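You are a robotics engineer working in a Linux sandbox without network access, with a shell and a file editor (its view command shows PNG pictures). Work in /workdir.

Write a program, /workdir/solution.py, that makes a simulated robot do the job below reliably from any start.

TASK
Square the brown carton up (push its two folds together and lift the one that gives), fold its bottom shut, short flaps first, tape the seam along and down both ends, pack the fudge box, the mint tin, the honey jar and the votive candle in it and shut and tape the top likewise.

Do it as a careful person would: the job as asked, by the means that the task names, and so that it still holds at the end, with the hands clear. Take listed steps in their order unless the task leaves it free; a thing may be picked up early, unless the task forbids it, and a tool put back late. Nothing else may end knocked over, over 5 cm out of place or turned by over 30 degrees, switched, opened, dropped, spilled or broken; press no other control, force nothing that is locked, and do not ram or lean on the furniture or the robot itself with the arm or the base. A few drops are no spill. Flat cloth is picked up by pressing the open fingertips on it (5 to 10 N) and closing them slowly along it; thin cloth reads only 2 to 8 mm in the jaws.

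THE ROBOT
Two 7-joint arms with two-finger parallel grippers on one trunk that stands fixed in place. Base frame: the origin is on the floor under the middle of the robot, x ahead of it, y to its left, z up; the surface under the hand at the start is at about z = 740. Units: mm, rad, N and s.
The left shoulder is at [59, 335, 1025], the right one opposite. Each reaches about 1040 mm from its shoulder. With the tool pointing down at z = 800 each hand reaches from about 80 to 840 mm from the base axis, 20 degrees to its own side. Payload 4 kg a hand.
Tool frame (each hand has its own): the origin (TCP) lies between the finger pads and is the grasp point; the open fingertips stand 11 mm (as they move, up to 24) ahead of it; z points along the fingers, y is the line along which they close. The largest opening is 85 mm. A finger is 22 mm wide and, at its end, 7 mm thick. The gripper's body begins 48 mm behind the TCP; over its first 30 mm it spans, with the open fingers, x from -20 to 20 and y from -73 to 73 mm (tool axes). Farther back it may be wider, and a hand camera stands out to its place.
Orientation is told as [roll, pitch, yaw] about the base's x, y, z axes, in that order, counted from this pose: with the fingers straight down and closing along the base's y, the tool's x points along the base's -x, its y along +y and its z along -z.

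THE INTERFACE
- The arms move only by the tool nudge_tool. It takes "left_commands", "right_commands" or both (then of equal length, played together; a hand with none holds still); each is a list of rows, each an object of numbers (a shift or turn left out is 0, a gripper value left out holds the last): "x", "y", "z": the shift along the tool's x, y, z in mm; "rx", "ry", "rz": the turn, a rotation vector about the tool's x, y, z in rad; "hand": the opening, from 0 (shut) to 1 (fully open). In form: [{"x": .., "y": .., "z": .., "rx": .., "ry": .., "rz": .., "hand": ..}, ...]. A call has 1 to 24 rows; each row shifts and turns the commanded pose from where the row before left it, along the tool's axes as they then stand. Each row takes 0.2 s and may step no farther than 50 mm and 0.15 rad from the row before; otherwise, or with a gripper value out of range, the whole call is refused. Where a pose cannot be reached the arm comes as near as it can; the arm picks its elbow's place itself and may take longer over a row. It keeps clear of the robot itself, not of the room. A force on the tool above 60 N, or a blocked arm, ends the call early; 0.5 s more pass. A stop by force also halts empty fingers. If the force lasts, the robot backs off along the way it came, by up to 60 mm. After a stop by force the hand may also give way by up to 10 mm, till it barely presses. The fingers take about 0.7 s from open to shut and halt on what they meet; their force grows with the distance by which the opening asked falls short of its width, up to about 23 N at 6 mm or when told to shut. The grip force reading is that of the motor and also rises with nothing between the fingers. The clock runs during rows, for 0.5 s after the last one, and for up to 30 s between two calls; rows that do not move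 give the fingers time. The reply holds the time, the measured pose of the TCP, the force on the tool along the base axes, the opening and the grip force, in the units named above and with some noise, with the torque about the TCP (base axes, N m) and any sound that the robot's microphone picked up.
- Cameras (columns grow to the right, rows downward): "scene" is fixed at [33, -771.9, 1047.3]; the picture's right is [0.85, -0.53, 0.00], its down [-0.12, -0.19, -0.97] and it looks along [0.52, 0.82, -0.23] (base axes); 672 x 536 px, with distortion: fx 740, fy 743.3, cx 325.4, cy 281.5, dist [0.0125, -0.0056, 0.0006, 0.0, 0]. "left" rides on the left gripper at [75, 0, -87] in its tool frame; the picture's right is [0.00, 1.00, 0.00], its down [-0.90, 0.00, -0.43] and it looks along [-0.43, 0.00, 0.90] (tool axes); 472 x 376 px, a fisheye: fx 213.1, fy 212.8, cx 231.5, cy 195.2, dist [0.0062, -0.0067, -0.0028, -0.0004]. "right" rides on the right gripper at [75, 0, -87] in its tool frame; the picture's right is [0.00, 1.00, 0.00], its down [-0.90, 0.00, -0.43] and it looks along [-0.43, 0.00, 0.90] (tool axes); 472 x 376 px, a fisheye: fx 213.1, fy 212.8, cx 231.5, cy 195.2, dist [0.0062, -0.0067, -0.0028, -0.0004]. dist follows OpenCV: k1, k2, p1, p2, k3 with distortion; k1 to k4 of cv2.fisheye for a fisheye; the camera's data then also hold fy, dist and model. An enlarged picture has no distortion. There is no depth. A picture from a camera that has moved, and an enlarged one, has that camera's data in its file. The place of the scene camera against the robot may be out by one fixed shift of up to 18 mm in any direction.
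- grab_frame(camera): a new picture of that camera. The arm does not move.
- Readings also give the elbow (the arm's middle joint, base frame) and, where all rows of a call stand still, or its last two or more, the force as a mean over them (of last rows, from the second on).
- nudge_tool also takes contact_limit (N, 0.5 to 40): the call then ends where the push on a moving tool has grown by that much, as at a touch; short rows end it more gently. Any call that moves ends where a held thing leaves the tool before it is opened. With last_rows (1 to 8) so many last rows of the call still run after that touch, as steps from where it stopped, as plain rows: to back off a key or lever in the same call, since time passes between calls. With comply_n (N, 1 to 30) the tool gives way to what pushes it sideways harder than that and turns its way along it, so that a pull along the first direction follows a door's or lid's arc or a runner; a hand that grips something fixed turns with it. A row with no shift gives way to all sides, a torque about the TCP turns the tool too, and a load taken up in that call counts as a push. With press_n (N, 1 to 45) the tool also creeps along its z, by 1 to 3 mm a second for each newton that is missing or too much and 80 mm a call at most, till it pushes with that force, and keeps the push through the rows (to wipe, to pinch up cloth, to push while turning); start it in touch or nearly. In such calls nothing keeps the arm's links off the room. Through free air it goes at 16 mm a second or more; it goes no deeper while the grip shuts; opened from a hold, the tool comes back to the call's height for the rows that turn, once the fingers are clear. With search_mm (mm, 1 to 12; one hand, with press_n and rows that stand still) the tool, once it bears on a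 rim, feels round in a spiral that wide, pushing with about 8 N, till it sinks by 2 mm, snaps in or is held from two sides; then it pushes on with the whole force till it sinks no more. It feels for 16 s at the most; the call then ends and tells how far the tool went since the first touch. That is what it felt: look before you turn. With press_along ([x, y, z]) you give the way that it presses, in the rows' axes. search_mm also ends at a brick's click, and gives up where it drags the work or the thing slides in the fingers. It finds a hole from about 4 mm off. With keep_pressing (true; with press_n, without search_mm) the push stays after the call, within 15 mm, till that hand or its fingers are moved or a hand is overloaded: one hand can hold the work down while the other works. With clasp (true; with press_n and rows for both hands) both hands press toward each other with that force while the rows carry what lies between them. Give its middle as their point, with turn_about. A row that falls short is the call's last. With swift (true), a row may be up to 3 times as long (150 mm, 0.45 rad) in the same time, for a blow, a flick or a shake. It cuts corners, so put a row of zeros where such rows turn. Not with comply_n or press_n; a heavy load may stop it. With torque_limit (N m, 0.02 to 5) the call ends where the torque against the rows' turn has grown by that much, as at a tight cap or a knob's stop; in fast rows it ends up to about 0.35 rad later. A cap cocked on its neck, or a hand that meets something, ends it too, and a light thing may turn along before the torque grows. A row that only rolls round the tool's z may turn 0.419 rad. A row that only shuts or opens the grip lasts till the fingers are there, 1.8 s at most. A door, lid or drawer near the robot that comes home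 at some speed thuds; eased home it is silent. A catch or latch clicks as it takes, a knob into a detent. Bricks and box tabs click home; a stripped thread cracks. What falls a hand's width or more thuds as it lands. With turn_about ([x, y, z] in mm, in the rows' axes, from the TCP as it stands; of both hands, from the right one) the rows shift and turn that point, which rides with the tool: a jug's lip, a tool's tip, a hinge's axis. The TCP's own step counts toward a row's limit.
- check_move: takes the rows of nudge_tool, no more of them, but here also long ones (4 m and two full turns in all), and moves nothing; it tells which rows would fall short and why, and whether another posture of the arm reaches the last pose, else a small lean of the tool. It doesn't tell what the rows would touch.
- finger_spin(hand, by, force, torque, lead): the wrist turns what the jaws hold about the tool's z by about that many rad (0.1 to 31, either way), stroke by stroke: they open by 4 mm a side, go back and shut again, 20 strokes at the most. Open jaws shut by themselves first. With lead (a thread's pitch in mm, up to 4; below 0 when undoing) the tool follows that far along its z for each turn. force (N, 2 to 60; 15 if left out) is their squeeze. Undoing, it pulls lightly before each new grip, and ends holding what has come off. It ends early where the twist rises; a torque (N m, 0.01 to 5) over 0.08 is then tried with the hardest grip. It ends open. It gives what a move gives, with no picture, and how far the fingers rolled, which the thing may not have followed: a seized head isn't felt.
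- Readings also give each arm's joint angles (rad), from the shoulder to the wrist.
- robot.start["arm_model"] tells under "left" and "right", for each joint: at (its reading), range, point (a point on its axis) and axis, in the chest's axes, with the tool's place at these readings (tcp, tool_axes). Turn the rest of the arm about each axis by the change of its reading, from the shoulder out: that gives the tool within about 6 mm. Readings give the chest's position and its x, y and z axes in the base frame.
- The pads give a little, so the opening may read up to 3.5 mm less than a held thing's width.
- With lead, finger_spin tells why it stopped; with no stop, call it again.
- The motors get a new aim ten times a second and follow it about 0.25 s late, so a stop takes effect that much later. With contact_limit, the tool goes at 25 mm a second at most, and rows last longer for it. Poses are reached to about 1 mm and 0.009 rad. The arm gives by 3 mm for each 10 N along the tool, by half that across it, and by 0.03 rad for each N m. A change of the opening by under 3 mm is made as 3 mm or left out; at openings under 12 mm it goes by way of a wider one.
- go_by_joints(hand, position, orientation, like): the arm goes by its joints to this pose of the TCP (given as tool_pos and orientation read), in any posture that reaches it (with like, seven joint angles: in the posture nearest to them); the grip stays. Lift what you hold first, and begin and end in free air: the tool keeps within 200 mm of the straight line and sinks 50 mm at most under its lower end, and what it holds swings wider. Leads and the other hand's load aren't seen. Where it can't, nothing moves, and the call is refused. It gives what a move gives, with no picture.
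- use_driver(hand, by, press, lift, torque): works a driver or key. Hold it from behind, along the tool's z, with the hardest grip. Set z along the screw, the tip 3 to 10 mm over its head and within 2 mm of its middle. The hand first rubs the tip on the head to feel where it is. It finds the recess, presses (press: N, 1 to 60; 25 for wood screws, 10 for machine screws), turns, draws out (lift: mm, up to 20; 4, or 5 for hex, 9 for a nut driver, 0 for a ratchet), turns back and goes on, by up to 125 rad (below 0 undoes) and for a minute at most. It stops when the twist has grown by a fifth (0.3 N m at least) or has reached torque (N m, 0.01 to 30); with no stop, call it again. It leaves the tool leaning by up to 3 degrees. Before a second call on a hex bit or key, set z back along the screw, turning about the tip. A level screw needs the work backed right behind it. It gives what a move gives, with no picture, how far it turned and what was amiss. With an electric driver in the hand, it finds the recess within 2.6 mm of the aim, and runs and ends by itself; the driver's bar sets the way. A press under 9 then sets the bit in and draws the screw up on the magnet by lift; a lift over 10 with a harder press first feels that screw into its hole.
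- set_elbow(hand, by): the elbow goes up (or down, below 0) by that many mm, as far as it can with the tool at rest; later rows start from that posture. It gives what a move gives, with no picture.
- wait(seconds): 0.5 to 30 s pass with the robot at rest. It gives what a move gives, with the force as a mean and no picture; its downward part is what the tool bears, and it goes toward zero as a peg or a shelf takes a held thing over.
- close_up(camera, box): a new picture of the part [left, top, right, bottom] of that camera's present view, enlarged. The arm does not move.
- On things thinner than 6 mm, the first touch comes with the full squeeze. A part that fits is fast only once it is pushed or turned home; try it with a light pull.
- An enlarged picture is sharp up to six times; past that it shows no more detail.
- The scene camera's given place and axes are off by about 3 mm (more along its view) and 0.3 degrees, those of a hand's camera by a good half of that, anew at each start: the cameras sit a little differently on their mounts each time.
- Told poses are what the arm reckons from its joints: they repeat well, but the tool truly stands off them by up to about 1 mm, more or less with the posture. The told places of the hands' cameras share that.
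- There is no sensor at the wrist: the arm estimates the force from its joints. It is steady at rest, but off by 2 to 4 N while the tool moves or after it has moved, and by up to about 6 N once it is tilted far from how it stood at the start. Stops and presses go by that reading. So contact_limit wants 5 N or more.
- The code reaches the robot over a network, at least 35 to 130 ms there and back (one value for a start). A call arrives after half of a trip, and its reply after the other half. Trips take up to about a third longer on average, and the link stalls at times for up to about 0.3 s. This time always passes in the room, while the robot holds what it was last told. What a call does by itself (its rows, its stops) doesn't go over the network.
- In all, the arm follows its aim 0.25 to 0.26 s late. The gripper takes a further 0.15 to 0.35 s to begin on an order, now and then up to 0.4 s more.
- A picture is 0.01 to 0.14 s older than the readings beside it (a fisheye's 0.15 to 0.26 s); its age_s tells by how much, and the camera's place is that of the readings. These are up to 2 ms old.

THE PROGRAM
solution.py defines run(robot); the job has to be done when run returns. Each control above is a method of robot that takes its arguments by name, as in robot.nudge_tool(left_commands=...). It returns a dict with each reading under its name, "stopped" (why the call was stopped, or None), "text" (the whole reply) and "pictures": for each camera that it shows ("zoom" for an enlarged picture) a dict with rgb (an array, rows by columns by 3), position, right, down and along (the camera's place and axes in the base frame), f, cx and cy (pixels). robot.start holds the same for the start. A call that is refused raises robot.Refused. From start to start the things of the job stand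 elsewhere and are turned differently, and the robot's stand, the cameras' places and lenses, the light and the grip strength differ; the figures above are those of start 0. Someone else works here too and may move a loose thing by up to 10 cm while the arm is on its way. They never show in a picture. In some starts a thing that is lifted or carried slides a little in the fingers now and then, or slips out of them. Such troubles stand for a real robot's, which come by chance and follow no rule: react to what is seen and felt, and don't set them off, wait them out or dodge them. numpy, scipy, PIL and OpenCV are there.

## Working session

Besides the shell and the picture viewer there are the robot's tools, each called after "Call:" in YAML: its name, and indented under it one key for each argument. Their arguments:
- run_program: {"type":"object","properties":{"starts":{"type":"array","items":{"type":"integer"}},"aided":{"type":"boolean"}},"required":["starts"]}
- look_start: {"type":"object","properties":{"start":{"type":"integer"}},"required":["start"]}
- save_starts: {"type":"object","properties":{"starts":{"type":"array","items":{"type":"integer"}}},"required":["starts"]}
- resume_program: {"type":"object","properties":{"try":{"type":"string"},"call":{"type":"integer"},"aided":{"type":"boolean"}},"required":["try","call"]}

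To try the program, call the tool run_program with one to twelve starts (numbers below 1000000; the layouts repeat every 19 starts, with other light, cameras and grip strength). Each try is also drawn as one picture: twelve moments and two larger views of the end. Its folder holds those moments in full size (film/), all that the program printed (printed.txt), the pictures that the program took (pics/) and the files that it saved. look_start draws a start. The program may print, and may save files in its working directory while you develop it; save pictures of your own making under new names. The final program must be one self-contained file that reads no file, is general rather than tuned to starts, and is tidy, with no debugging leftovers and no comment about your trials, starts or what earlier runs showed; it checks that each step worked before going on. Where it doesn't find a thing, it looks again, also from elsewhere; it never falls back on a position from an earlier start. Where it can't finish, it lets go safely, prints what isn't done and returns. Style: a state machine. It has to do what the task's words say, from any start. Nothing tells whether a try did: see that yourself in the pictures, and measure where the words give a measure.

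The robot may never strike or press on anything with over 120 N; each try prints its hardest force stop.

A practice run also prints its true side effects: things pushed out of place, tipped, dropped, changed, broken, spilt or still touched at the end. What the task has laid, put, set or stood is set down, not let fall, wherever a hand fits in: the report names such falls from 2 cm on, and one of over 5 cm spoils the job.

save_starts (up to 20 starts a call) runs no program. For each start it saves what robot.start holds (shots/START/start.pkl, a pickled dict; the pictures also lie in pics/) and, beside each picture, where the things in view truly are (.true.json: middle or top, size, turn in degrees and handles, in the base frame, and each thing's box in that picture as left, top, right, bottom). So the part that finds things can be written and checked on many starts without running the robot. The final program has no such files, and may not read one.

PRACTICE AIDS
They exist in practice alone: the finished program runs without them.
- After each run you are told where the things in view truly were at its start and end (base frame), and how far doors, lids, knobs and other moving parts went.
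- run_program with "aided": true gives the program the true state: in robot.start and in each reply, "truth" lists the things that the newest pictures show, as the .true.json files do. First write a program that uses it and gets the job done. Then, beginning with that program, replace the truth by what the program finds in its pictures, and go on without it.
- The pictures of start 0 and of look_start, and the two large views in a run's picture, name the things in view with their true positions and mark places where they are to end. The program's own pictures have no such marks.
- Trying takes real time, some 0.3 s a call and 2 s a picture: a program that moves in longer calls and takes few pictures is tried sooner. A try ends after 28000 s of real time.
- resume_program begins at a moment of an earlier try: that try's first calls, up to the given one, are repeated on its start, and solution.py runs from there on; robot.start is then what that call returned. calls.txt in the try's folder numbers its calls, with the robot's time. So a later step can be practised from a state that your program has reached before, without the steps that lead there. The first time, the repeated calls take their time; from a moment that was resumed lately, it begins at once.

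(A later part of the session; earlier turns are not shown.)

View /workdir/pics/scene_0.png

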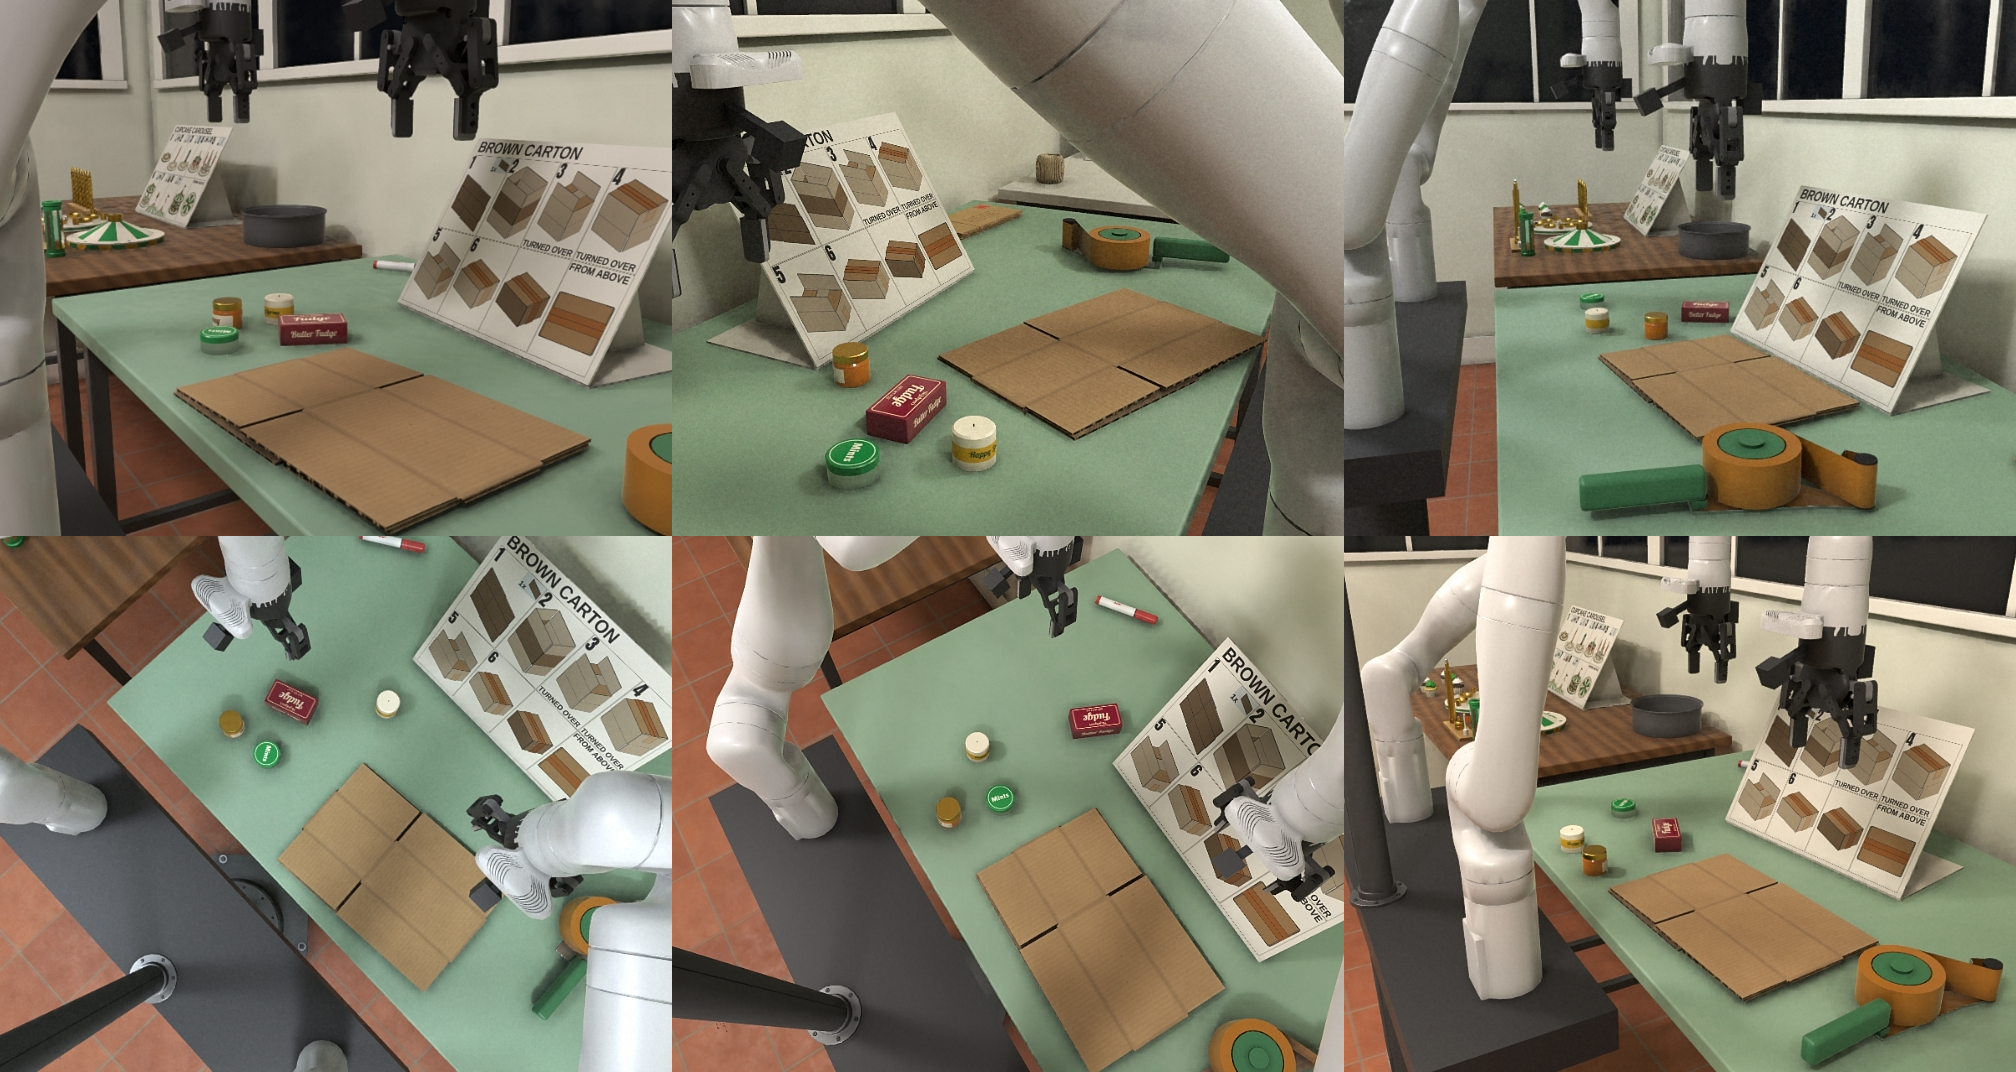

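View /workdir/pics/scene_6.png

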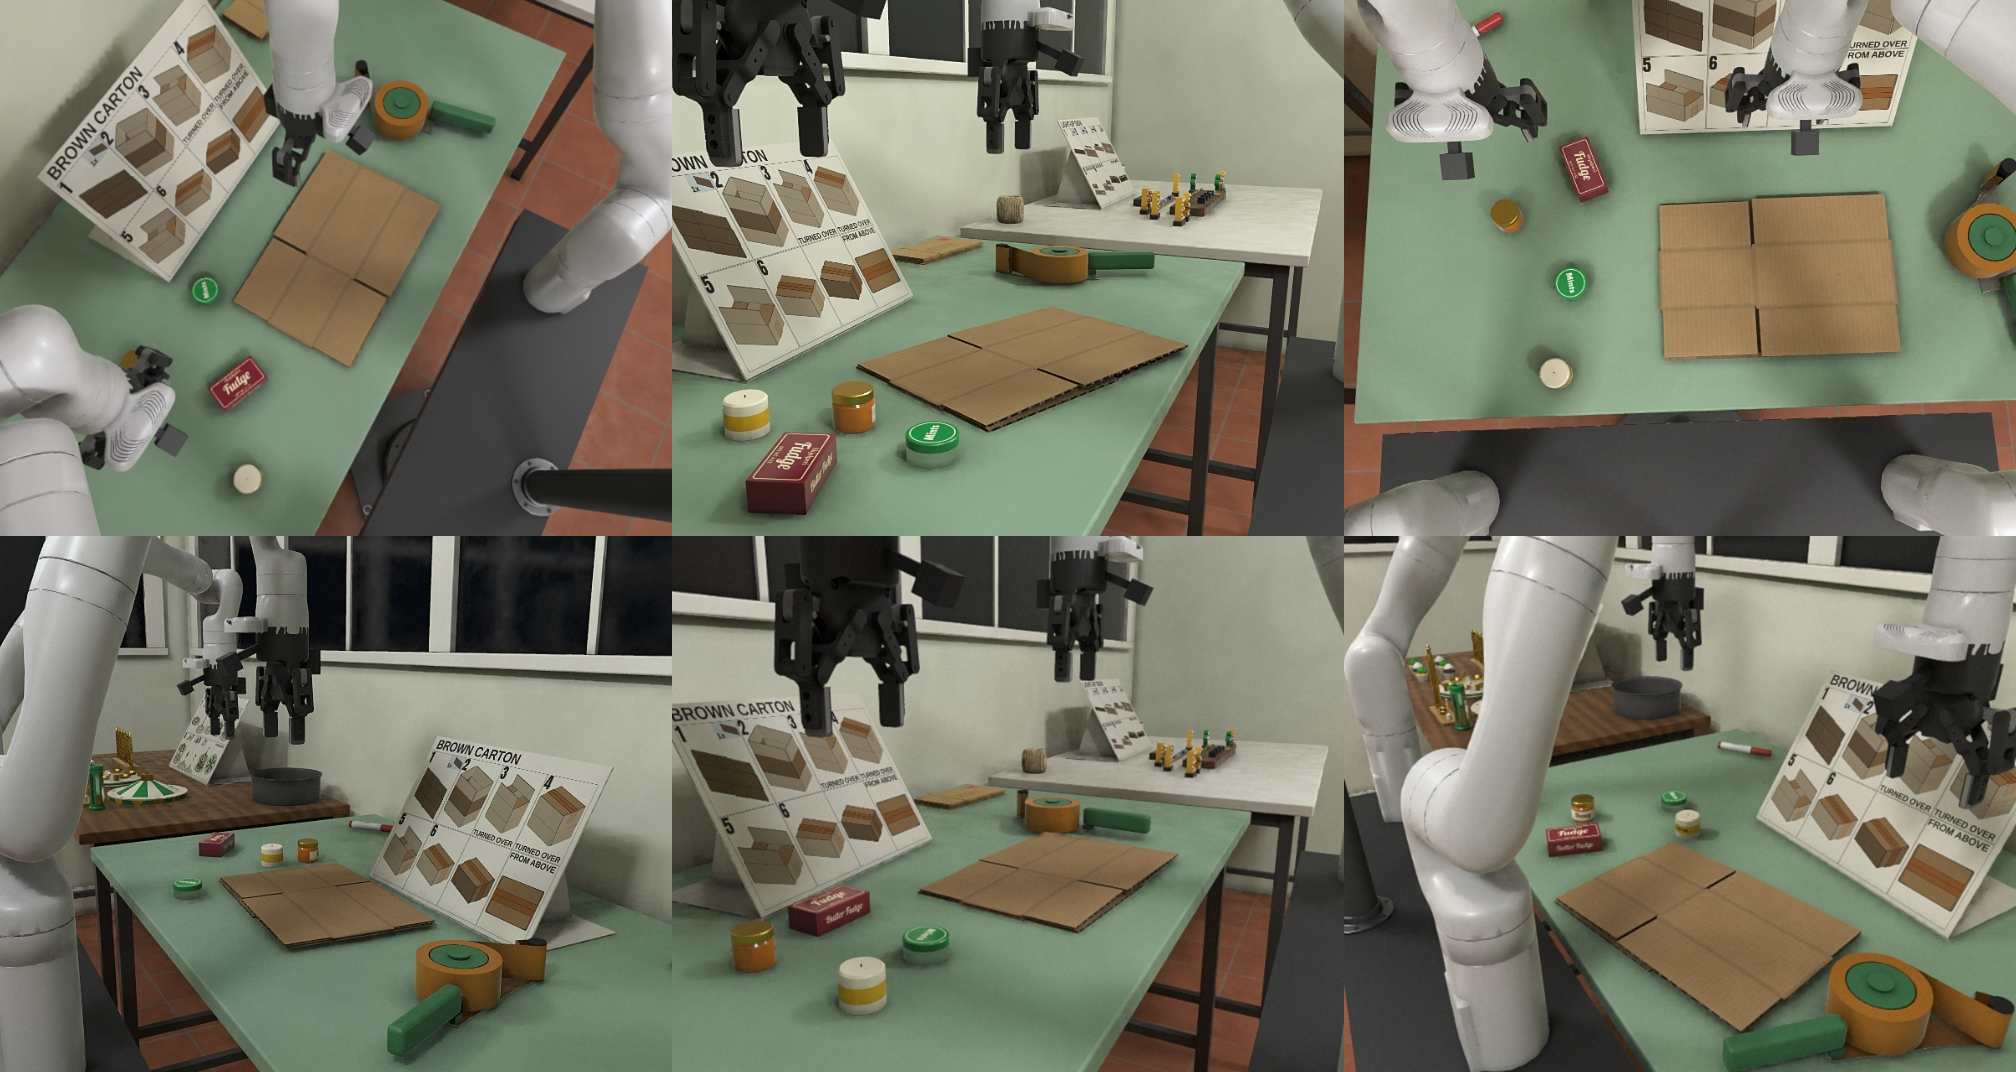

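View /workdir/pics/scene_12.png

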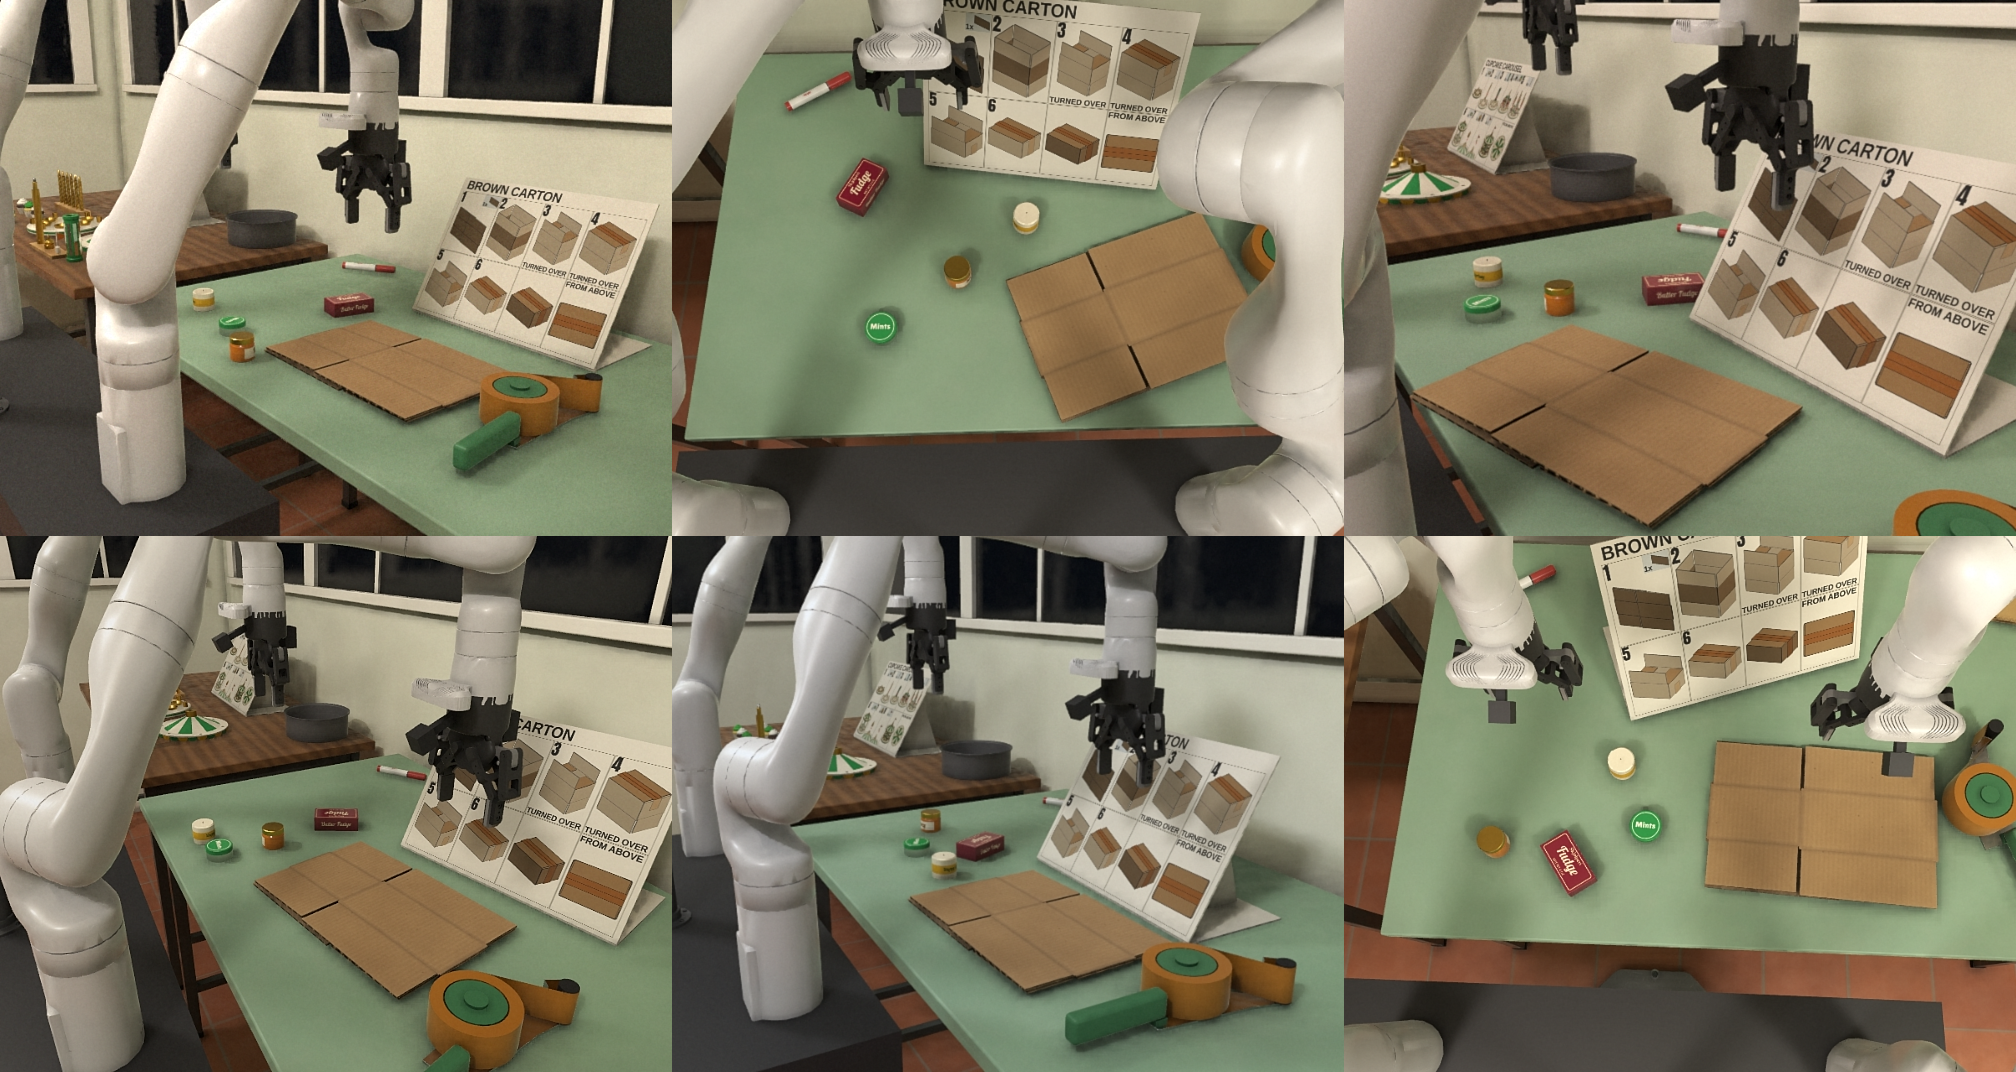

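```bash
cd /workdir; python3 -c "
import json,pickle
import numpy as np
np.set_printoptions(precision=2,suppress=True,linewidth=200)
for i in range(19):
    T={}
    for c in ['scene','left','right']:
        d=json.load(open('shots/%d/pics/000_%s.true.json'%(i,c)))
        for t in d['things']: T[t['name']]=t
    s=pickle.load(open('shots/%d/start.pkl'%i,'rb'))
    print(i, 'cam',s['pictures']['scene']['position'],s['pictures']['scene']['along'],s['pictures']['scene']['f'], 'chest',s['chest position'], s['left_tool_pos'],s['right_tool_pos'], s['right_orientation'])
    print('   ',[(n[:6],T[n]['centre'],T[n]['size'],T[n]['yaw']) for n in T if 'size' in T[n] and 'centre' in T[n]])
    print('   ',T['brown carton inside'])
"
```

```text
0 cam [  33.  -771.9 1047.3] [ 0.52  0.82 -0.23] 740.0 chest [-0.2, 0.0, 1024.8] [491.7, 233.1, 1044.2] [499.7, -213.7, 1034.9] [0.002, -0.002, 0.0]
    [('brown ', [431.0, -118.0, 742.0], [220.0, 101.0, 4.0], -86.0), ('fudge ', [534.0, 71.0, 755.0], [92.0, 50.0, 30.0], -25.0), ('mint t', [408.0, 101.0, 752.0], [52.0, 52.0, 25.0], 139.0), ('honey ', [459.0, 184.0, 761.0], [44.0, 44.0, 42.0], -97.0), ('votive', [539.0, 175.0, 759.0], [44.0, 44.0, 39.0], -90.0)]
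    {'name': 'brown carton inside', 'top': [386.0, -121.0, 818.0], 'size': [208.0, 138.0], 'yaw': -86.0}
1 cam [  84.6  740.7 1163. ] [ 0.42 -0.84 -0.34] 740.0 chest [0.1, -0.1, 1024.7] [533.9, 328.2, 978.5] [431.6, -157.4, 1056.0] [0.0, 0.0, 0.0]
    [('brown ', [387.0, -66.0, 742.0], [220.0, 101.0, 4.0], -114.0), ('fudge ', [497.0, 124.0, 755.0], [92.0, 50.0, 30.0], 94.0), ('mint t', [487.0, 235.0, 752.0], [52.0, 52.0, 25.0], 107.0), ('honey ', [610.0, 76.0, 761.0], [44.0, 44.0, 42.0], 104.0), ('votive', [394.0, 161.0, 759.0], [44.0, 44.0, 39.0], -100.0), ('marker', [820.0, 350.0, 749.0], [135.0, 20.0, 18.0], -58.0)]
    {'name': 'brown carton inside', 'top': [347.0, -48.0, 818.0], 'size': [208.0, 138.0], 'yaw': -114.0}
2 cam [  236.2 -1352.1  1154.5] [ 0.22  0.95 -0.23] 740.0 chest [0.0, 0.1, 1024.8] [453.4, 76.3, 1080.4] [505.1, -484.0, 1056.8] [0.004, 0.0, 0.002]
    [('brown ', [543.0, -250.0, 742.0], [220.0, 101.0, 4.0], -78.0), ('fudge ', [636.0, 7.0, 755.0], [92.0, 50.0, 30.0], -19.0), ('mint t', [429.0, 149.0, 752.0], [52.0, 52.0, 25.0], -140.0), ('honey ', [517.0, -81.0, 761.0], [44.0, 44.0, 42.0], -180.0), ('votive', [418.0, -17.0, 759.0], [44.0, 44.0, 39.0], 120.0), ('green ', [466.0, -649.0, 769.0], [307.0, 125.0, 58.0], -3.0)]
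    {'name': 'brown carton inside', 'top': [499.0, -260.0, 818.0], 'size': [208.0, 138.0], 'yaw': -78.0}
3 cam [ 300.   -86.7 1762.2] [ 0.08  0.09 -0.99] 533.9 chest [0.2, 0.0, 1024.7] [494.6, 224.3, 1007.0] [493.4, -227.8, 1069.0] [0.0, -0.002, 0.002]
    [('brown ', [392.0, -99.0, 742.0], [220.0, 101.0, 4.0], -86.0), ('fudge ', [490.0, 198.0, 755.0], [92.0, 50.0, 30.0], 110.0), ('mint t', [384.0, 156.0, 752.0], [52.0, 52.0, 25.0], -149.0), ('honey ', [376.0, 245.0, 761.0], [44.0, 44.0, 42.0], 41.0), ('votive', [620.0, 64.0, 759.0], [44.0, 44.0, 39.0], -145.0), ('green ', [556.0, -506.0, 769.0], [307.0, 125.0, 58.0], 3.0), ('leafle', [817.0, -114.0, 873.0], [420.0, 193.0, 265.0], -91.0)]
    {'name': 'brown carton inside', 'top': [348.0, -103.0, 818.0], 'size': [208.0, 138.0], 'yaw': -86.0}
4 cam [ 139.1 -190.9 1682.3] [ 0.2   0.32 -0.93] 560.5 chest [-0.1, -0.2, 1024.7] [534.3, 328.2, 983.2] [520.0, -155.9, 1019.2] [0.0, 0.002, -0.002]
    [('brown ', [374.0, -35.0, 742.0], [220.0, 101.0, 4.0], -92.0), ('fudge ', [603.0, 212.0, 755.0], [92.0, 50.0, 30.0], 156.0), ('mint t', [361.0, 170.0, 752.0], [52.0, 52.0, 25.0], -12.0), ('honey ', [269.0, 194.0, 761.0], [44.0, 44.0, 42.0], -107.0), ('votive', [381.0, 281.0, 759.0], [44.0, 44.0, 39.0], 18.0), ('leafle', [671.0, -88.0, 873.0], [420.0, 193.0, 265.0], -92.0), ('green ', [415.0, -397.0, 769.0], [307.0, 125.0, 58.0], -4.0), ('marker', [820.0, 400.0, 749.0], [135.0, 20.0, 18.0], -58.0)]
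    {'name': 'brown carton inside', 'top': [330.0, -33.0, 818.0], 'size': [208.0, 138.0], 'yaw': -92.0}
5 cam [ -168.5 -1180.5  1336.7] [ 0.44  0.81 -0.39] 740.0 chest [0.1, 0.1, 1024.9] [541.1, -52.8, 1062.3] [418.7, -517.0, 1068.1] [0.0, 0.002, 0.002]
    [('brown ', [417.0, -267.0, 742.0], [220.0, 101.0, 4.0], -86.0), ('fudge ', [464.0, -42.0, 755.0], [92.0, 50.0, 30.0], 66.0), ('mint t', [452.0, 122.0, 752.0], [52.0, 52.0, 25.0], -136.0), ('honey ', [294.0, -90.0, 761.0], [44.0, 44.0, 42.0], 102.0), ('votive', [295.0, 16.0, 759.0], [44.0, 44.0, 39.0], 15.0), ('green ', [454.0, -636.0, 769.0], [307.0, 125.0, 58.0], 5.0), ('leafle', [748.0, -205.0, 873.0], [420.0, 193.0, 265.0], -80.0)]
    {'name': 'brown carton inside', 'top': [372.0, -270.0, 818.0], 'size': [208.0, 138.0], 'yaw': -86.0}
6 cam [ 270.   161.7 1717.2] [ 0.16 -0.28 -0.95] 549.6 chest [0.1, -0.1, 1024.8] [501.9, 208.8, 1008.4] [499.7, -213.2, 1016.5] [0.0, 0.0, 0.002]
    [('brown ', [435.0, -125.0, 742.0], [220.0, 101.0, 4.0], -90.0), ('fudge ', [465.0, 105.0, 755.0], [92.0, 50.0, 30.0], -111.0), ('mint t', [608.0, -8.0, 752.0], [52.0, 52.0, 25.0], -43.0), ('honey ', [637.0, 164.0, 761.0], [44.0, 44.0, 42.0], -59.0), ('votive', [367.0, 227.0, 759.0], [44.0, 44.0, 39.0], -26.0), ('leafle', [779.0, -200.0, 873.0], [420.0, 193.0, 265.0], -90.0), ('green ', [439.0, -541.0, 769.0], [307.0, 125.0, 58.0], 10.0)]
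    {'name': 'brown carton inside', 'top': [390.0, -125.0, 818.0], 'size': [208.0, 138.0], 'yaw': -90.0}
7 cam [ 133.7  630.9 1070.8] [ 0.4  -0.88 -0.25] 740.0 chest [-0.1, -0.1, 1024.9] [499.0, 215.4, 1042.3] [522.2, -268.3, 1017.5] [0.0, -0.002, 0.0]
    [('brown ', [502.0, -146.0, 742.0], [220.0, 101.0, 4.0], -113.0), ('fudge ', [540.0, 170.0, 755.0], [92.0, 50.0, 30.0], 110.0), ('mint t', [455.0, 71.0, 752.0], [52.0, 52.0, 25.0], -73.0), ('honey ', [565.0, 44.0, 761.0], [44.0, 44.0, 42.0], 3.0), ('votive', [656.0, 103.0, 759.0], [44.0, 44.0, 39.0], 38.0), ('leafle', [854.0, -205.0, 873.0], [420.0, 193.0, 265.0], -88.0)]
    {'name': 'brown carton inside', 'top': [461.0, -129.0, 818.0], 'size': [208.0, 138.0], 'yaw': -113.0}
8 cam [ 186.9   25.3 1740.2] [ 0.2  -0.01 -0.98] 638.3 chest [-0.3, 0.1, 1024.8] [495.9, 220.8, 1062.7] [529.1, -123.7, 1014.4] [0.0, 0.0, 0.002]
    [('brown ', [385.0, -75.0, 742.0], [220.0, 101.0, 4.0], -90.0), ('fudge ', [570.0, 153.0, 755.0], [92.0, 50.0, 30.0], -160.0), ('mint t', [381.0, 174.0, 752.0], [52.0, 52.0, 25.0], -168.0), ('honey ', [494.0, 275.0, 761.0], [44.0, 44.0, 42.0], 158.0), ('votive', [243.0, 197.0, 759.0], [44.0, 44.0, 39.0], -108.0), ('leafle', [729.0, -150.0, 873.0], [420.0, 193.0, 265.0], -90.0)]
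    {'name': 'brown carton inside', 'top': [340.0, -75.0, 818.0], 'size': [208.0, 138.0], 'yaw': -90.0}
9 cam [  -13.4 -1072.7  1173.9] [ 0.46  0.86 -0.22] 740.0 chest [0.0, 0.0, 1024.8] [569.6, 490.8, 985.4] [449.8, -94.7, 1050.6] [0.002, -0.002, 0.002]
    [('brown ', [566.0, 84.0, 742.0], [220.0, 101.0, 4.0], -95.0), ('fudge ', [519.0, 400.0, 755.0], [92.0, 50.0, 30.0], -129.0), ('mint t', [371.0, 146.0, 752.0], [52.0, 52.0, 25.0], 138.0), ('honey ', [661.0, 246.0, 761.0], [44.0, 44.0, 42.0], 72.0), ('votive', [583.0, 252.0, 759.0], [44.0, 44.0, 39.0], 179.0)]
    {'name': 'brown carton inside', 'top': [522.0, 88.0, 818.0], 'size': [208.0, 138.0], 'yaw': -95.0}
10 cam [ 129.8  737.5 1052. ] [ 0.45 -0.86 -0.23] 644.6 chest [-0.1, 0.1, 1024.7] [477.2, 325.5, 1012.5] [449.4, -95.9, 1044.7] [0.0, 0.0, 0.002]
    [('brown ', [494.0, -64.0, 742.0], [220.0, 101.0, 4.0], -96.0), ('fudge ', [671.0, 163.0, 755.0], [92.0, 50.0, 30.0], -94.0), ('mint t', [508.0, 191.0, 752.0], [52.0, 52.0, 25.0], 98.0), ('honey ', [660.0, 296.0, 761.0], [44.0, 44.0, 42.0], 48.0), ('votive', [502.0, 307.0, 759.0], [44.0, 44.0, 39.0], 74.0), ('green ', [573.0, -411.0, 769.0], [307.0, 125.0, 58.0], -6.0)]
    {'name': 'brown carton inside', 'top': [450.0, -59.0, 818.0], 'size': [208.0, 138.0], 'yaw': -96.0}
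11 cam [ -34.2 -834.4 1254.4] [ 0.45  0.77 -0.46] 592.4 chest [0.1, 0.1, 1024.7] [533.6, 102.9, 1023.0] [507.3, -475.8, 1002.8] [0.0, 0.0, 0.0]
    [('brown ', [345.0, -185.0, 742.0], [220.0, 101.0, 4.0], -77.0), ('fudge ', [286.0, 29.0, 755.0], [92.0, 50.0, 30.0], -17.0), ('mint t', [517.0, 77.0, 752.0], [52.0, 52.0, 25.0], -99.0), ('honey ', [345.0, 124.0, 761.0], [44.0, 44.0, 42.0], -25.0), ('votive', [482.0, -32.0, 759.0], [44.0, 44.0, 39.0], -95.0), ('green ', [391.0, -519.0, 769.0], [307.0, 125.0, 58.0], -16.0), ('leafle', [720.0, -260.0, 873.0], [420.0, 193.0, 265.0], -90.0)]
    {'name': 'brown carton inside', 'top': [302.0, -195.0, 818.0], 'size': [208.0, 138.0], 'yaw': -77.0}
12 cam [ -249.3 -1091.8  1219.3] [ 0.59  0.76 -0.28] 740.0 chest [-0.1, -0.1, 1024.8] [434.4, 149.7, 1056.4] [478.7, -256.9, 1000.8] [0.0, 0.0, 0.0]
    [('brown ', [538.0, -159.0, 742.0], [220.0, 101.0, 4.0], -90.0), ('fudge ', [675.0, 30.0, 755.0], [92.0, 50.0, 30.0], -13.0), ('mint t', [417.0, 68.0, 752.0], [52.0, 52.0, 25.0], -161.0), ('honey ', [363.0, -56.0, 761.0], [44.0, 44.0, 42.0], 69.0), ('votive', [446.0, 231.0, 759.0], [44.0, 44.0, 39.0], -146.0)]
    {'name': 'brown carton inside', 'top': [493.0, -158.0, 818.0], 'size': [208.0, 138.0], 'yaw': -90.0}
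13 cam [  34.9  -17.3 1714.5] [ 0.37 -0.01 -0.93] 620.7 chest [-0.1, -0.1, 1024.7] [540.1, 61.1, 1082.6] [507.0, -403.7, 1004.9] [0.0, 0.0, 0.003]
    [('brown ', [344.0, -186.0, 742.0], [220.0, 101.0, 4.0], -71.0), ('fudge ', [607.0, 204.0, 755.0], [92.0, 50.0, 30.0], -28.0), ('mint t', [345.0, 160.0, 752.0], [52.0, 52.0, 25.0], -91.0), ('honey ', [438.0, 36.0, 761.0], [44.0, 44.0, 42.0], -8.0), ('votive', [536.0, -82.0, 759.0], [44.0, 44.0, 39.0], 161.0), ('green ', [430.0, -526.0, 769.0], [307.0, 125.0, 58.0], 24.0), ('leafle', [721.0, -124.0, 873.0], [420.0, 193.0, 265.0], -98.0)]
    {'name': 'brown carton inside', 'top': [301.0, -200.0, 818.0], 'size': [208.0, 138.0], 'yaw': -71.0}
14 cam [  25.2 -808.3 1161.7] [ 0.49  0.79 -0.35] 740.0 chest [-0.2, 0.1, 1024.8] [485.1, 245.3, 1074.9] [485.5, -244.3, 986.5] [0.0, 0.0, 0.0]
    [('brown ', [324.0, -94.0, 742.0], [220.0, 101.0, 4.0], -72.0), ('fudge ', [590.0, 67.0, 755.0], [92.0, 50.0, 30.0], 159.0), ('mint t', [319.0, 152.0, 752.0], [52.0, 52.0, 25.0], 27.0), ('honey ', [421.0, 112.0, 761.0], [44.0, 44.0, 42.0], -176.0), ('votive', [372.0, 280.0, 759.0], [44.0, 44.0, 39.0], -97.0), ('leafle', [670.0, -221.0, 873.0], [420.0, 193.0, 265.0], -87.0)]
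    {'name': 'brown carton inside', 'top': [281.0, -107.0, 818.0], 'size': [208.0, 138.0], 'yaw': -72.0}
15 cam [  84.6 -885.8 1265.5] [ 0.41  0.81 -0.43] 560.5 chest [0.0, 0.1, 1024.6] [449.7, 94.0, 1028.1] [539.0, -374.6, 972.4] [0.0, 0.0, 0.0]
    [('brown ', [485.0, -156.0, 742.0], [220.0, 101.0, 4.0], -80.0), ('fudge ', [581.0, 67.0, 755.0], [92.0, 50.0, 30.0], 152.0), ('mint t', [319.0, 51.0, 752.0], [52.0, 52.0, 25.0], -99.0), ('honey ', [428.0, 45.0, 761.0], [44.0, 44.0, 42.0], -162.0), ('votive', [312.0, 131.0, 759.0], [44.0, 44.0, 39.0], 59.0), ('green ', [425.0, -534.0, 769.0], [307.0, 125.0, 58.0], 15.0), ('leafle', [798.0, -253.0, 873.0], [420.0, 193.0, 265.0], -75.0)]
    {'name': 'brown carton inside', 'top': [441.0, -164.0, 818.0], 'size': [208.0, 138.0], 'yaw': -80.0}
16 cam [  -87.7 -1189.8  1221.2] [ 0.46  0.84 -0.29] 740.0 chest [0.2, -0.1, 1024.9] [447.3, 105.8, 1067.0] [557.4, -349.7, 982.2] [0.0, 0.0, 0.002]
    [('brown ', [445.0, -203.0, 742.0], [220.0, 101.0, 4.0], -88.0), ('fudge ', [530.0, 53.0, 755.0], [92.0, 50.0, 30.0], -156.0), ('mint t', [419.0, 113.0, 752.0], [52.0, 52.0, 25.0], 61.0), ('honey ', [504.0, 241.0, 761.0], [44.0, 44.0, 42.0], -96.0), ('votive', [416.0, -24.0, 759.0], [44.0, 44.0, 39.0], 36.0), ('leafle', [706.0, -240.0, 873.0], [420.0, 193.0, 265.0], -90.0), ('green ', [464.0, -574.0, 769.0], [307.0, 125.0, 58.0], -1.0)]
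    {'name': 'brown carton inside', 'top': [401.0, -205.0, 818.0], 'size': [208.0, 138.0], 'yaw': -88.0}
17 cam [ 158.5  -59.3 1738.7] [ 0.28  0.01 -0.96] 628.7 chest [0.0, 0.0, 1025.0] [523.9, 143.7, 1010.4] [468.0, -276.7, 1038.1] [0.0, 0.0, 0.0]
    [('brown ', [444.0, -214.0, 742.0], [220.0, 101.0, 4.0], -93.0), ('fudge ', [352.0, 119.0, 755.0], [92.0, 50.0, 30.0], -146.0), ('mint t', [416.0, -1.0, 752.0], [52.0, 52.0, 25.0], -93.0), ('honey ', [381.0, 242.0, 761.0], [44.0, 44.0, 42.0], 90.0), ('votive', [523.0, 44.0, 759.0], [44.0, 44.0, 39.0], 50.0), ('green ', [446.0, -563.0, 769.0], [307.0, 125.0, 58.0], 19.0), ('leafle', [766.0, -133.0, 873.0], [420.0, 193.0, 265.0], -71.0)]
    {'name': 'brown carton inside', 'top': [400.0, -211.0, 818.0], 'size': [208.0, 138.0], 'yaw': -93.0}
18 cam [  77.4  -89.9 1746.1] [ 0.31  0.06 -0.95] 669.3 chest [0.1, 0.1, 1024.7] [449.6, 97.3, 1043.9] [444.6, -312.9, 1035.6] [0.0, 0.0, 0.0]
    [('brown ', [426.0, -175.0, 742.0], [220.0, 101.0, 4.0], -100.0), ('fudge ', [563.0, 183.0, 755.0], [92.0, 50.0, 30.0], -95.0), ('mint t', [288.0, 199.0, 752.0], [52.0, 52.0, 25.0], -7.0), ('honey ', [516.0, 86.0, 761.0], [44.0, 44.0, 42.0], 23.0), ('votive', [509.0, -9.0, 759.0], [44.0, 44.0, 39.0], 11.0), ('green ', [389.0, -541.0, 769.0], [307.0, 125.0, 58.0], 10.0), ('leafle', [729.0, -200.0, 873.0], [420.0, 193.0, 265.0], -90.0)]
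    {'name': 'brown carton inside', 'top': [382.0, -167.0, 818.0], 'size': [208.0, 138.0], 'yaw': -100.0}
```

```bash
mkdir -p /workdir/dev; cd /workdir; cat > dev/base.py <<'EOF'
import math, json
import numpy as np
import cv2
from scipy.spatial.transform import Rotation as Rot
np.set_printoptions(precision=2, suppress=True, linewidth=200)
R0 = np.diag([-1.0, 1.0, -1.0])
def A(*v): return np.array(v, float)
def unit(v):
    v=np.asarray(v,float); return v/np.linalg.norm(v)
def rot(axis, ang): return Rot.from_rotvec(unit(axis)*ang).as_matrix()
def rpy2R(o): return Rot.from_euler('xyz', o).as_matrix() @ R0
def frame(z, y):
    z=unit(z); y=np.asarray(y,float); y=unit(y-z*(y@z)); return np.column_stack([np.cross(y,z),y,z])
class Rob:
    def __init__(s, robot):
        s.r=robot; s.last=robot.start; s.p={}; s.R={}
        s.sync()
    def sync(s):
        for h in ('left','right'):
            s.p[h]=np.array(s.last[h+'_tool_pos']); s.R[h]=rpy2R(s.last[h+'_orientation'])
    def rows(s,h,way,step=45,ang=0.14):
        p,R=s.p[h],s.R[h]; out=[]
        for w in way:
            q,Q=w[0],w[1]
            q=p if q is None else np.asarray(q,float); Q=R if Q is None else Q
            rv=Rot.from_matrix(R.T@Q).as_rotvec()
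            n=max(1,int(math.ceil(max(np.linalg.norm(q-p)/step,np.linalg.norm(rv)/ang))))
            for i in range(1,n+1):
                out.append((p+(q-p)*i/n, R@Rot.from_rotvec(rv*i/n).as_matrix(), w[2] if len(w)>2 else None))
            p,R=q,Q
        return out
    def play(s, poses, **kw):
        n=max(len(v) for v in poses.values())
        for k in range(0,n,24):
            args={}
            for h,v in poses.items():
                v=v+[v[-1]]*(n-len(v)); p,R=s.p[h],s.R[h]; rows=[]
                for q,Q,g in v[k:k+24]:
                    d=R.T@(q-p); rv=Rot.from_matrix(R.T@Q).as_rotvec()
                    row=dict(zip(('x','y','z','rx','ry','rz'),map(float,[*d,*rv])))
                    if g is not None: row['hand']=float(g)
                    rows.append(row); p,R=q,Q
                args[h+'_commands']=rows; s.p[h],s.R[h]=p,R
            s.last=s.r.nudge_tool(**args,**kw)
            if s.last['stopped']:
                print('STOP',s.last['stopped']); s.sync(); break
        return s.last
    def go(s,left=None,right=None,step=45,ang=0.14,**kw):
        poses={h:s.rows(h,w,step,ang) for h,w in (('left',left),('right',right)) if w}
        return s.play(poses,**kw)
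    def show(s,tag=''):
        for h in ('left','right'):
            L=s.last
            print(tag,h,'t',L['time_s'],'pos',L[h+'_tool_pos'],'err',np.array(L[h+'_tool_pos'])-s.p[h],'aerr',Rot.from_matrix(rpy2R(L[h+'_orientation'])@s.R[h].T).as_rotvec(),'F',L[h+'_ft_force'],'w',L[h+'_width'],'q',L[h+'_joint angles'])
EOF
cat dev/base.py > solution.py; cat >> solution.py <<'EOF'
def run(robot):
    b=Rob(robot)
    for t in robot.start['truth']['things'] if isinstance(robot.start['truth'],dict) else robot.start['truth']: print(t)
    Rr=rot([0,1,0],-0.5)@R0
    r=b.go(right=[(A(560,-200,1000),Rr)])
    print(r['text']); print(r.keys(), r['pictures'].keys())
    b.show()
    r=robot.grab_frame(camera='right'); print(r['text'])
    r=robot.close_up(camera='right',box=[136,60,336,220]); print(r['text'], {k:v for k,v in r['pictures']['zoom'].items() if k!='rgb'})
    r=b.go(right=[(A(500,-560,930),R0)]); b.show()
    r=robot.grab_frame(camera='right')
    for t in r['truth']['things'] if isinstance(r['truth'],dict) else r['truth']: print(t)
    r=robot.close_up(camera='right',box=[136,10,336,240])
    r=robot.close_up(camera='scene',box=[220,380,580,536])
    r=robot.close_up(camera='scene',box=[430,390,580,530])
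    r=robot.close_up(camera='scene',box=[370,170,660,420])
    r=robot.close_up(camera='scene',box=[360,340,540,460])
    r=b.go(right=[(A(620,-700,850),rot([0,1,0],0.5)@R0)]); b.show()
    r=robot.grab_frame(camera='right')
    r=robot.close_up(camera='right',box=[136,60,336,240])
EOF
```

```text
(no output)
```

Call:
run_program:
  starts: [2]
  aided: true

```text
start 2: the program ran to its end; ended at 8 s after 13 calls; force stops 0; side effects: none; picture: runs/002_start2/film.png
truly, at the start (base frame, mm): brown carton middle [543.0, -250.0, 742.0], turned -78.0 degrees; fudge box middle [636.0, 7.0, 755.0], turned -19.0 degrees; brown carton inside top [499.0, -260.0, 818.0], turned -78.0 degrees; mint tin middle [429.0, 149.0, 752.0], turned -140.0 degrees; honey jar middle [517.0, -81.0, 761.0], turned -180.0 degrees; votive candle middle [418.0, -17.0, 759.0], turned 120.0 degrees; brown carton back bottom flap middle [487.0, -415.0, 751.0], turned to 0.0 degrees (shut 90.0, open 0.0); brown carton right bottom flap middle [498.0, -449.0, 744.0], turned to -0.0 degrees (shut 90.0, open 0.0); brown carton back wall middle [574.0, -397.0, 751.0], turned to 178.0 degrees (shut 90.0, open 0.0); brown carton right wall middle [581.0, -432.0, 744.0], turned to 2.0 degrees (shut 90.0, open 0.0); green tape gun middle [466.0, -649.0, 769.0], turned -3.0 degrees; brown carton right top flap middle [664.0, -414.0, 744.0], turned to -0.0 degrees (shut 90.0, open 0.0); brown carton back top flap middle [661.0, -379.0, 751.0], turned to 0.0 degrees (shut 90.0, open 0.0); brown carton front bottom flap middle [456.0, -269.0, 742.0], turned to 0.0 degrees (shut 90.0, open 0.0); brown carton left bottom flap middle [453.0, -234.0, 748.0], turned to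 0.0 degrees (shut 90.0, open 0.0); brown carton left wall middle [536.0, -216.0, 748.0], turned to 2.0 degrees (shut 90.0, open 0.0)
truly, at the end (base frame, mm): brown carton middle [543.0, -250.0, 742.0], turned -78.0 degrees; fudge box middle [636.0, 7.0, 755.0], turned -19.0 degrees; brown carton inside top [499.0, -260.0, 818.0], turned -78.0 degrees; mint tin middle [429.0, 149.0, 752.0], turned -140.0 degrees; honey jar middle [517.0, -81.0, 761.0], turned -180.0 degrees; votive candle middle [418.0, -17.0, 759.0], turned 120.0 degrees; green tape gun middle [466.0, -649.0, 769.0], turned -3.0 degrees; brown carton right wall middle [581.0, -432.0, 744.0], turned to 2.0 degrees (shut 90.0, open 0.0); brown carton right bottom flap middle [498.0, -449.0, 744.0], turned to -0.0 degrees (shut 90.0, open 0.0); brown carton right top flap middle [664.0, -414.0, 744.0], turned to -0.0 degrees (shut 90.0, open 0.0); brown carton back wall middle [574.0, -397.0, 751.0], turned to 178.0 degrees (shut 90.0, open 0.0); brown carton back bottom flap middle [487.0, -415.0, 751.0], turned to 0.0 degrees (shut 90.0, open 0.0); brown carton back top flap middle [661.0, -379.0, 751.0], turned to 0.0 degrees (shut 90.0, open 0.0); bundle of envelopes middle [870.0, -770.0, 747.0], turned -98.0 degrees; leaflet middle [795.0, -278.0, 873.0], turned -77.0 degrees; brown carton front bottom flap middle [456.0, -269.0, 742.0], turned to 0.0 degrees (shut 90.0, open 0.0)
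truly, parts that move: brown carton back bottom flap turns from 90 (shut) to 0 (open) degrees: 0 at the start, 0 to 0 on the way, 0 at the end; brown carton right bottom flap turns from 90 (shut) to 0 (open) degrees: -0 at the start, -0 to -0 on the way, -0 at the end; brown carton back wall turns from 90 (shut) to 0 (open) degrees: 178 at the start, 178 to 178 on the way, 178 at the end; brown carton right wall turns from 90 (shut) to 0 (open) degrees: 2 at the start, 2 to 2 on the way, 2 at the end; brown carton right top flap turns from 90 (shut) to 0 (open) degrees: -0 at the start, -0 to -0 on the way, -0 at the end; brown carton back top flap turns from 90 (shut) to 0 (open) degrees: 0 at the start, 0 to 0 on the way, 0 at the end; brown carton front bottom flap turns from 90 (shut) to 0 (open) degrees: 0 at the start, 0 to 0 on the way, 0 at the end; brown carton left bottom flap turns from 90 (shut) to 0 (open) degrees: 0 at the start, 0 to 0 on the way, 0 at the end
.0, 'tilt': 0, 'foot_top_z': [740.0, 779.0]}
{'name': 'green tape gun', 'centre': [466.0, -649.0, 769.0], 'size': [307.0, 125.0, 58.0], 'yaw': -3.0, 'tilt': 0, 'foot_top_z': [740.0, 798.0], 'handles': [[372.0, -662.0, 769.0]]}
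{'name': 'brown carton right bottom flap', 'centre': [498.0, -449.0, 744.0], 'handles': [[464.0, -432.0, 744.0]], 'moves': 'turns', 'axis': [-0.21, 0.98, -0.03], 'pivot': [535.0, -441.0, 744.0], 'now': -0.0, 'shut_open': [90.0, 0.0]}
{'name': 'brown carton back bottom flap', 'centre': [487.0, -415.0, 751.0], 'handles': [[465.0, -456.0, 751.0]], 'moves': 'turns', 'axis': [0.21, -0.98, 0.0], 'pivot': [524.0, -407.0, 751.0], 'now': 0.0, 'shut_open': [90.0, 0.0]}
{'name': 'brown carton right wall', 'centre': [581.0, -432.0, 744.0], 'moves': 'turns', 'axis': [-0.98, -0.21, 0.0], 'pivot': [566.0, -358.0, 743.0], 'now': 2.0, 'shut_open': [90.0, 0.0]}
{'name': 'brown carton back wall', 'centre': [574.0, -397.0, 751.0], 'moves': 'turns', 'axis': [-0.98, -0.21, 0.0], 'pivot': [597.0, -505.0, 749.0], 'now': 178.0, 'shut_open': [90.0, 0.0]}
{'name': 'brown carton right top flap', 'centre': [664.0, -414.0, 744.0], 'handles': [[693.0, -408.0, 744.0]], 'moves': 'turns', 'axis': [0.21, -0.98, 0.03], 'pivot': [627.0, -422.0, 744.0], 'now': -0.0, 'shut_open': [90.0, 0.0]}
{'name': 'brown carton back top flap', 'centre': [661.0, -379.0, 751.0], 'handles': [[690.0, -373.0, 751.0]], 'moves': 'turns', 'axis': [-0.21, 0.98, 0.0], 'pivot': [623.0, -387.0, 751.0], 'now': 0.0, 'shut_open': [90.0, 0.0]}
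{'name': 'brown carton front bottom flap', 'centre': [456.0, -269.0, 742.0], 'handles': [[420.0, -240.0, 742.0]], 'moves': 'turns', 'axis': [-0.21, 0.98, 0.0], 'pivot': [493.0, -261.0, 742.0], 'now': 0.0, 'shut_open': [90.0, 0.0]}
{'name': 'brown carton left bottom flap', 'centre': [453.0, -234.0, 748.0], 'handles': [[428.0, -263.0, 749.0]], 'moves': 'turns', 'axis': [0.21, -0.98, 0.03], 'pivot': [490.0, -226.0, 748.0], 'now': 0.0, 'shut_open': [90.0, 0.0]}
{'name': 'brown carton left wall', 'centre': [536.0, -216.0, 748.0], 'moves': 'turns', 'axis': [-0.98, -0.21, 0.0], 'pivot': [551.0, -289.0, 749.0], 'now': 2.0, 'shut_open': [90.0, 0.0]}
 left t 7.8 pos [453.4, 76.2, 1080.5] err [ 0.  -0.1  0.1] aerr [0. 0. 0.] F [-1.3, -0.5, 0.4] w 85.2 q [0.353, 0.401, -0.346, 1.267, 0.134, 1.494, 2.459]
 right t 7.8 pos [587.6, -663.4, 870.7] err [-32.4  36.6  20.7] aerr [-0.   -0.13 -0.  ] F [-1.1, 1.2, -1.8] w 85.2 q [-0.415, 1.314, 0.808, 0.195, -0.572, 1.995, -2.529]
```

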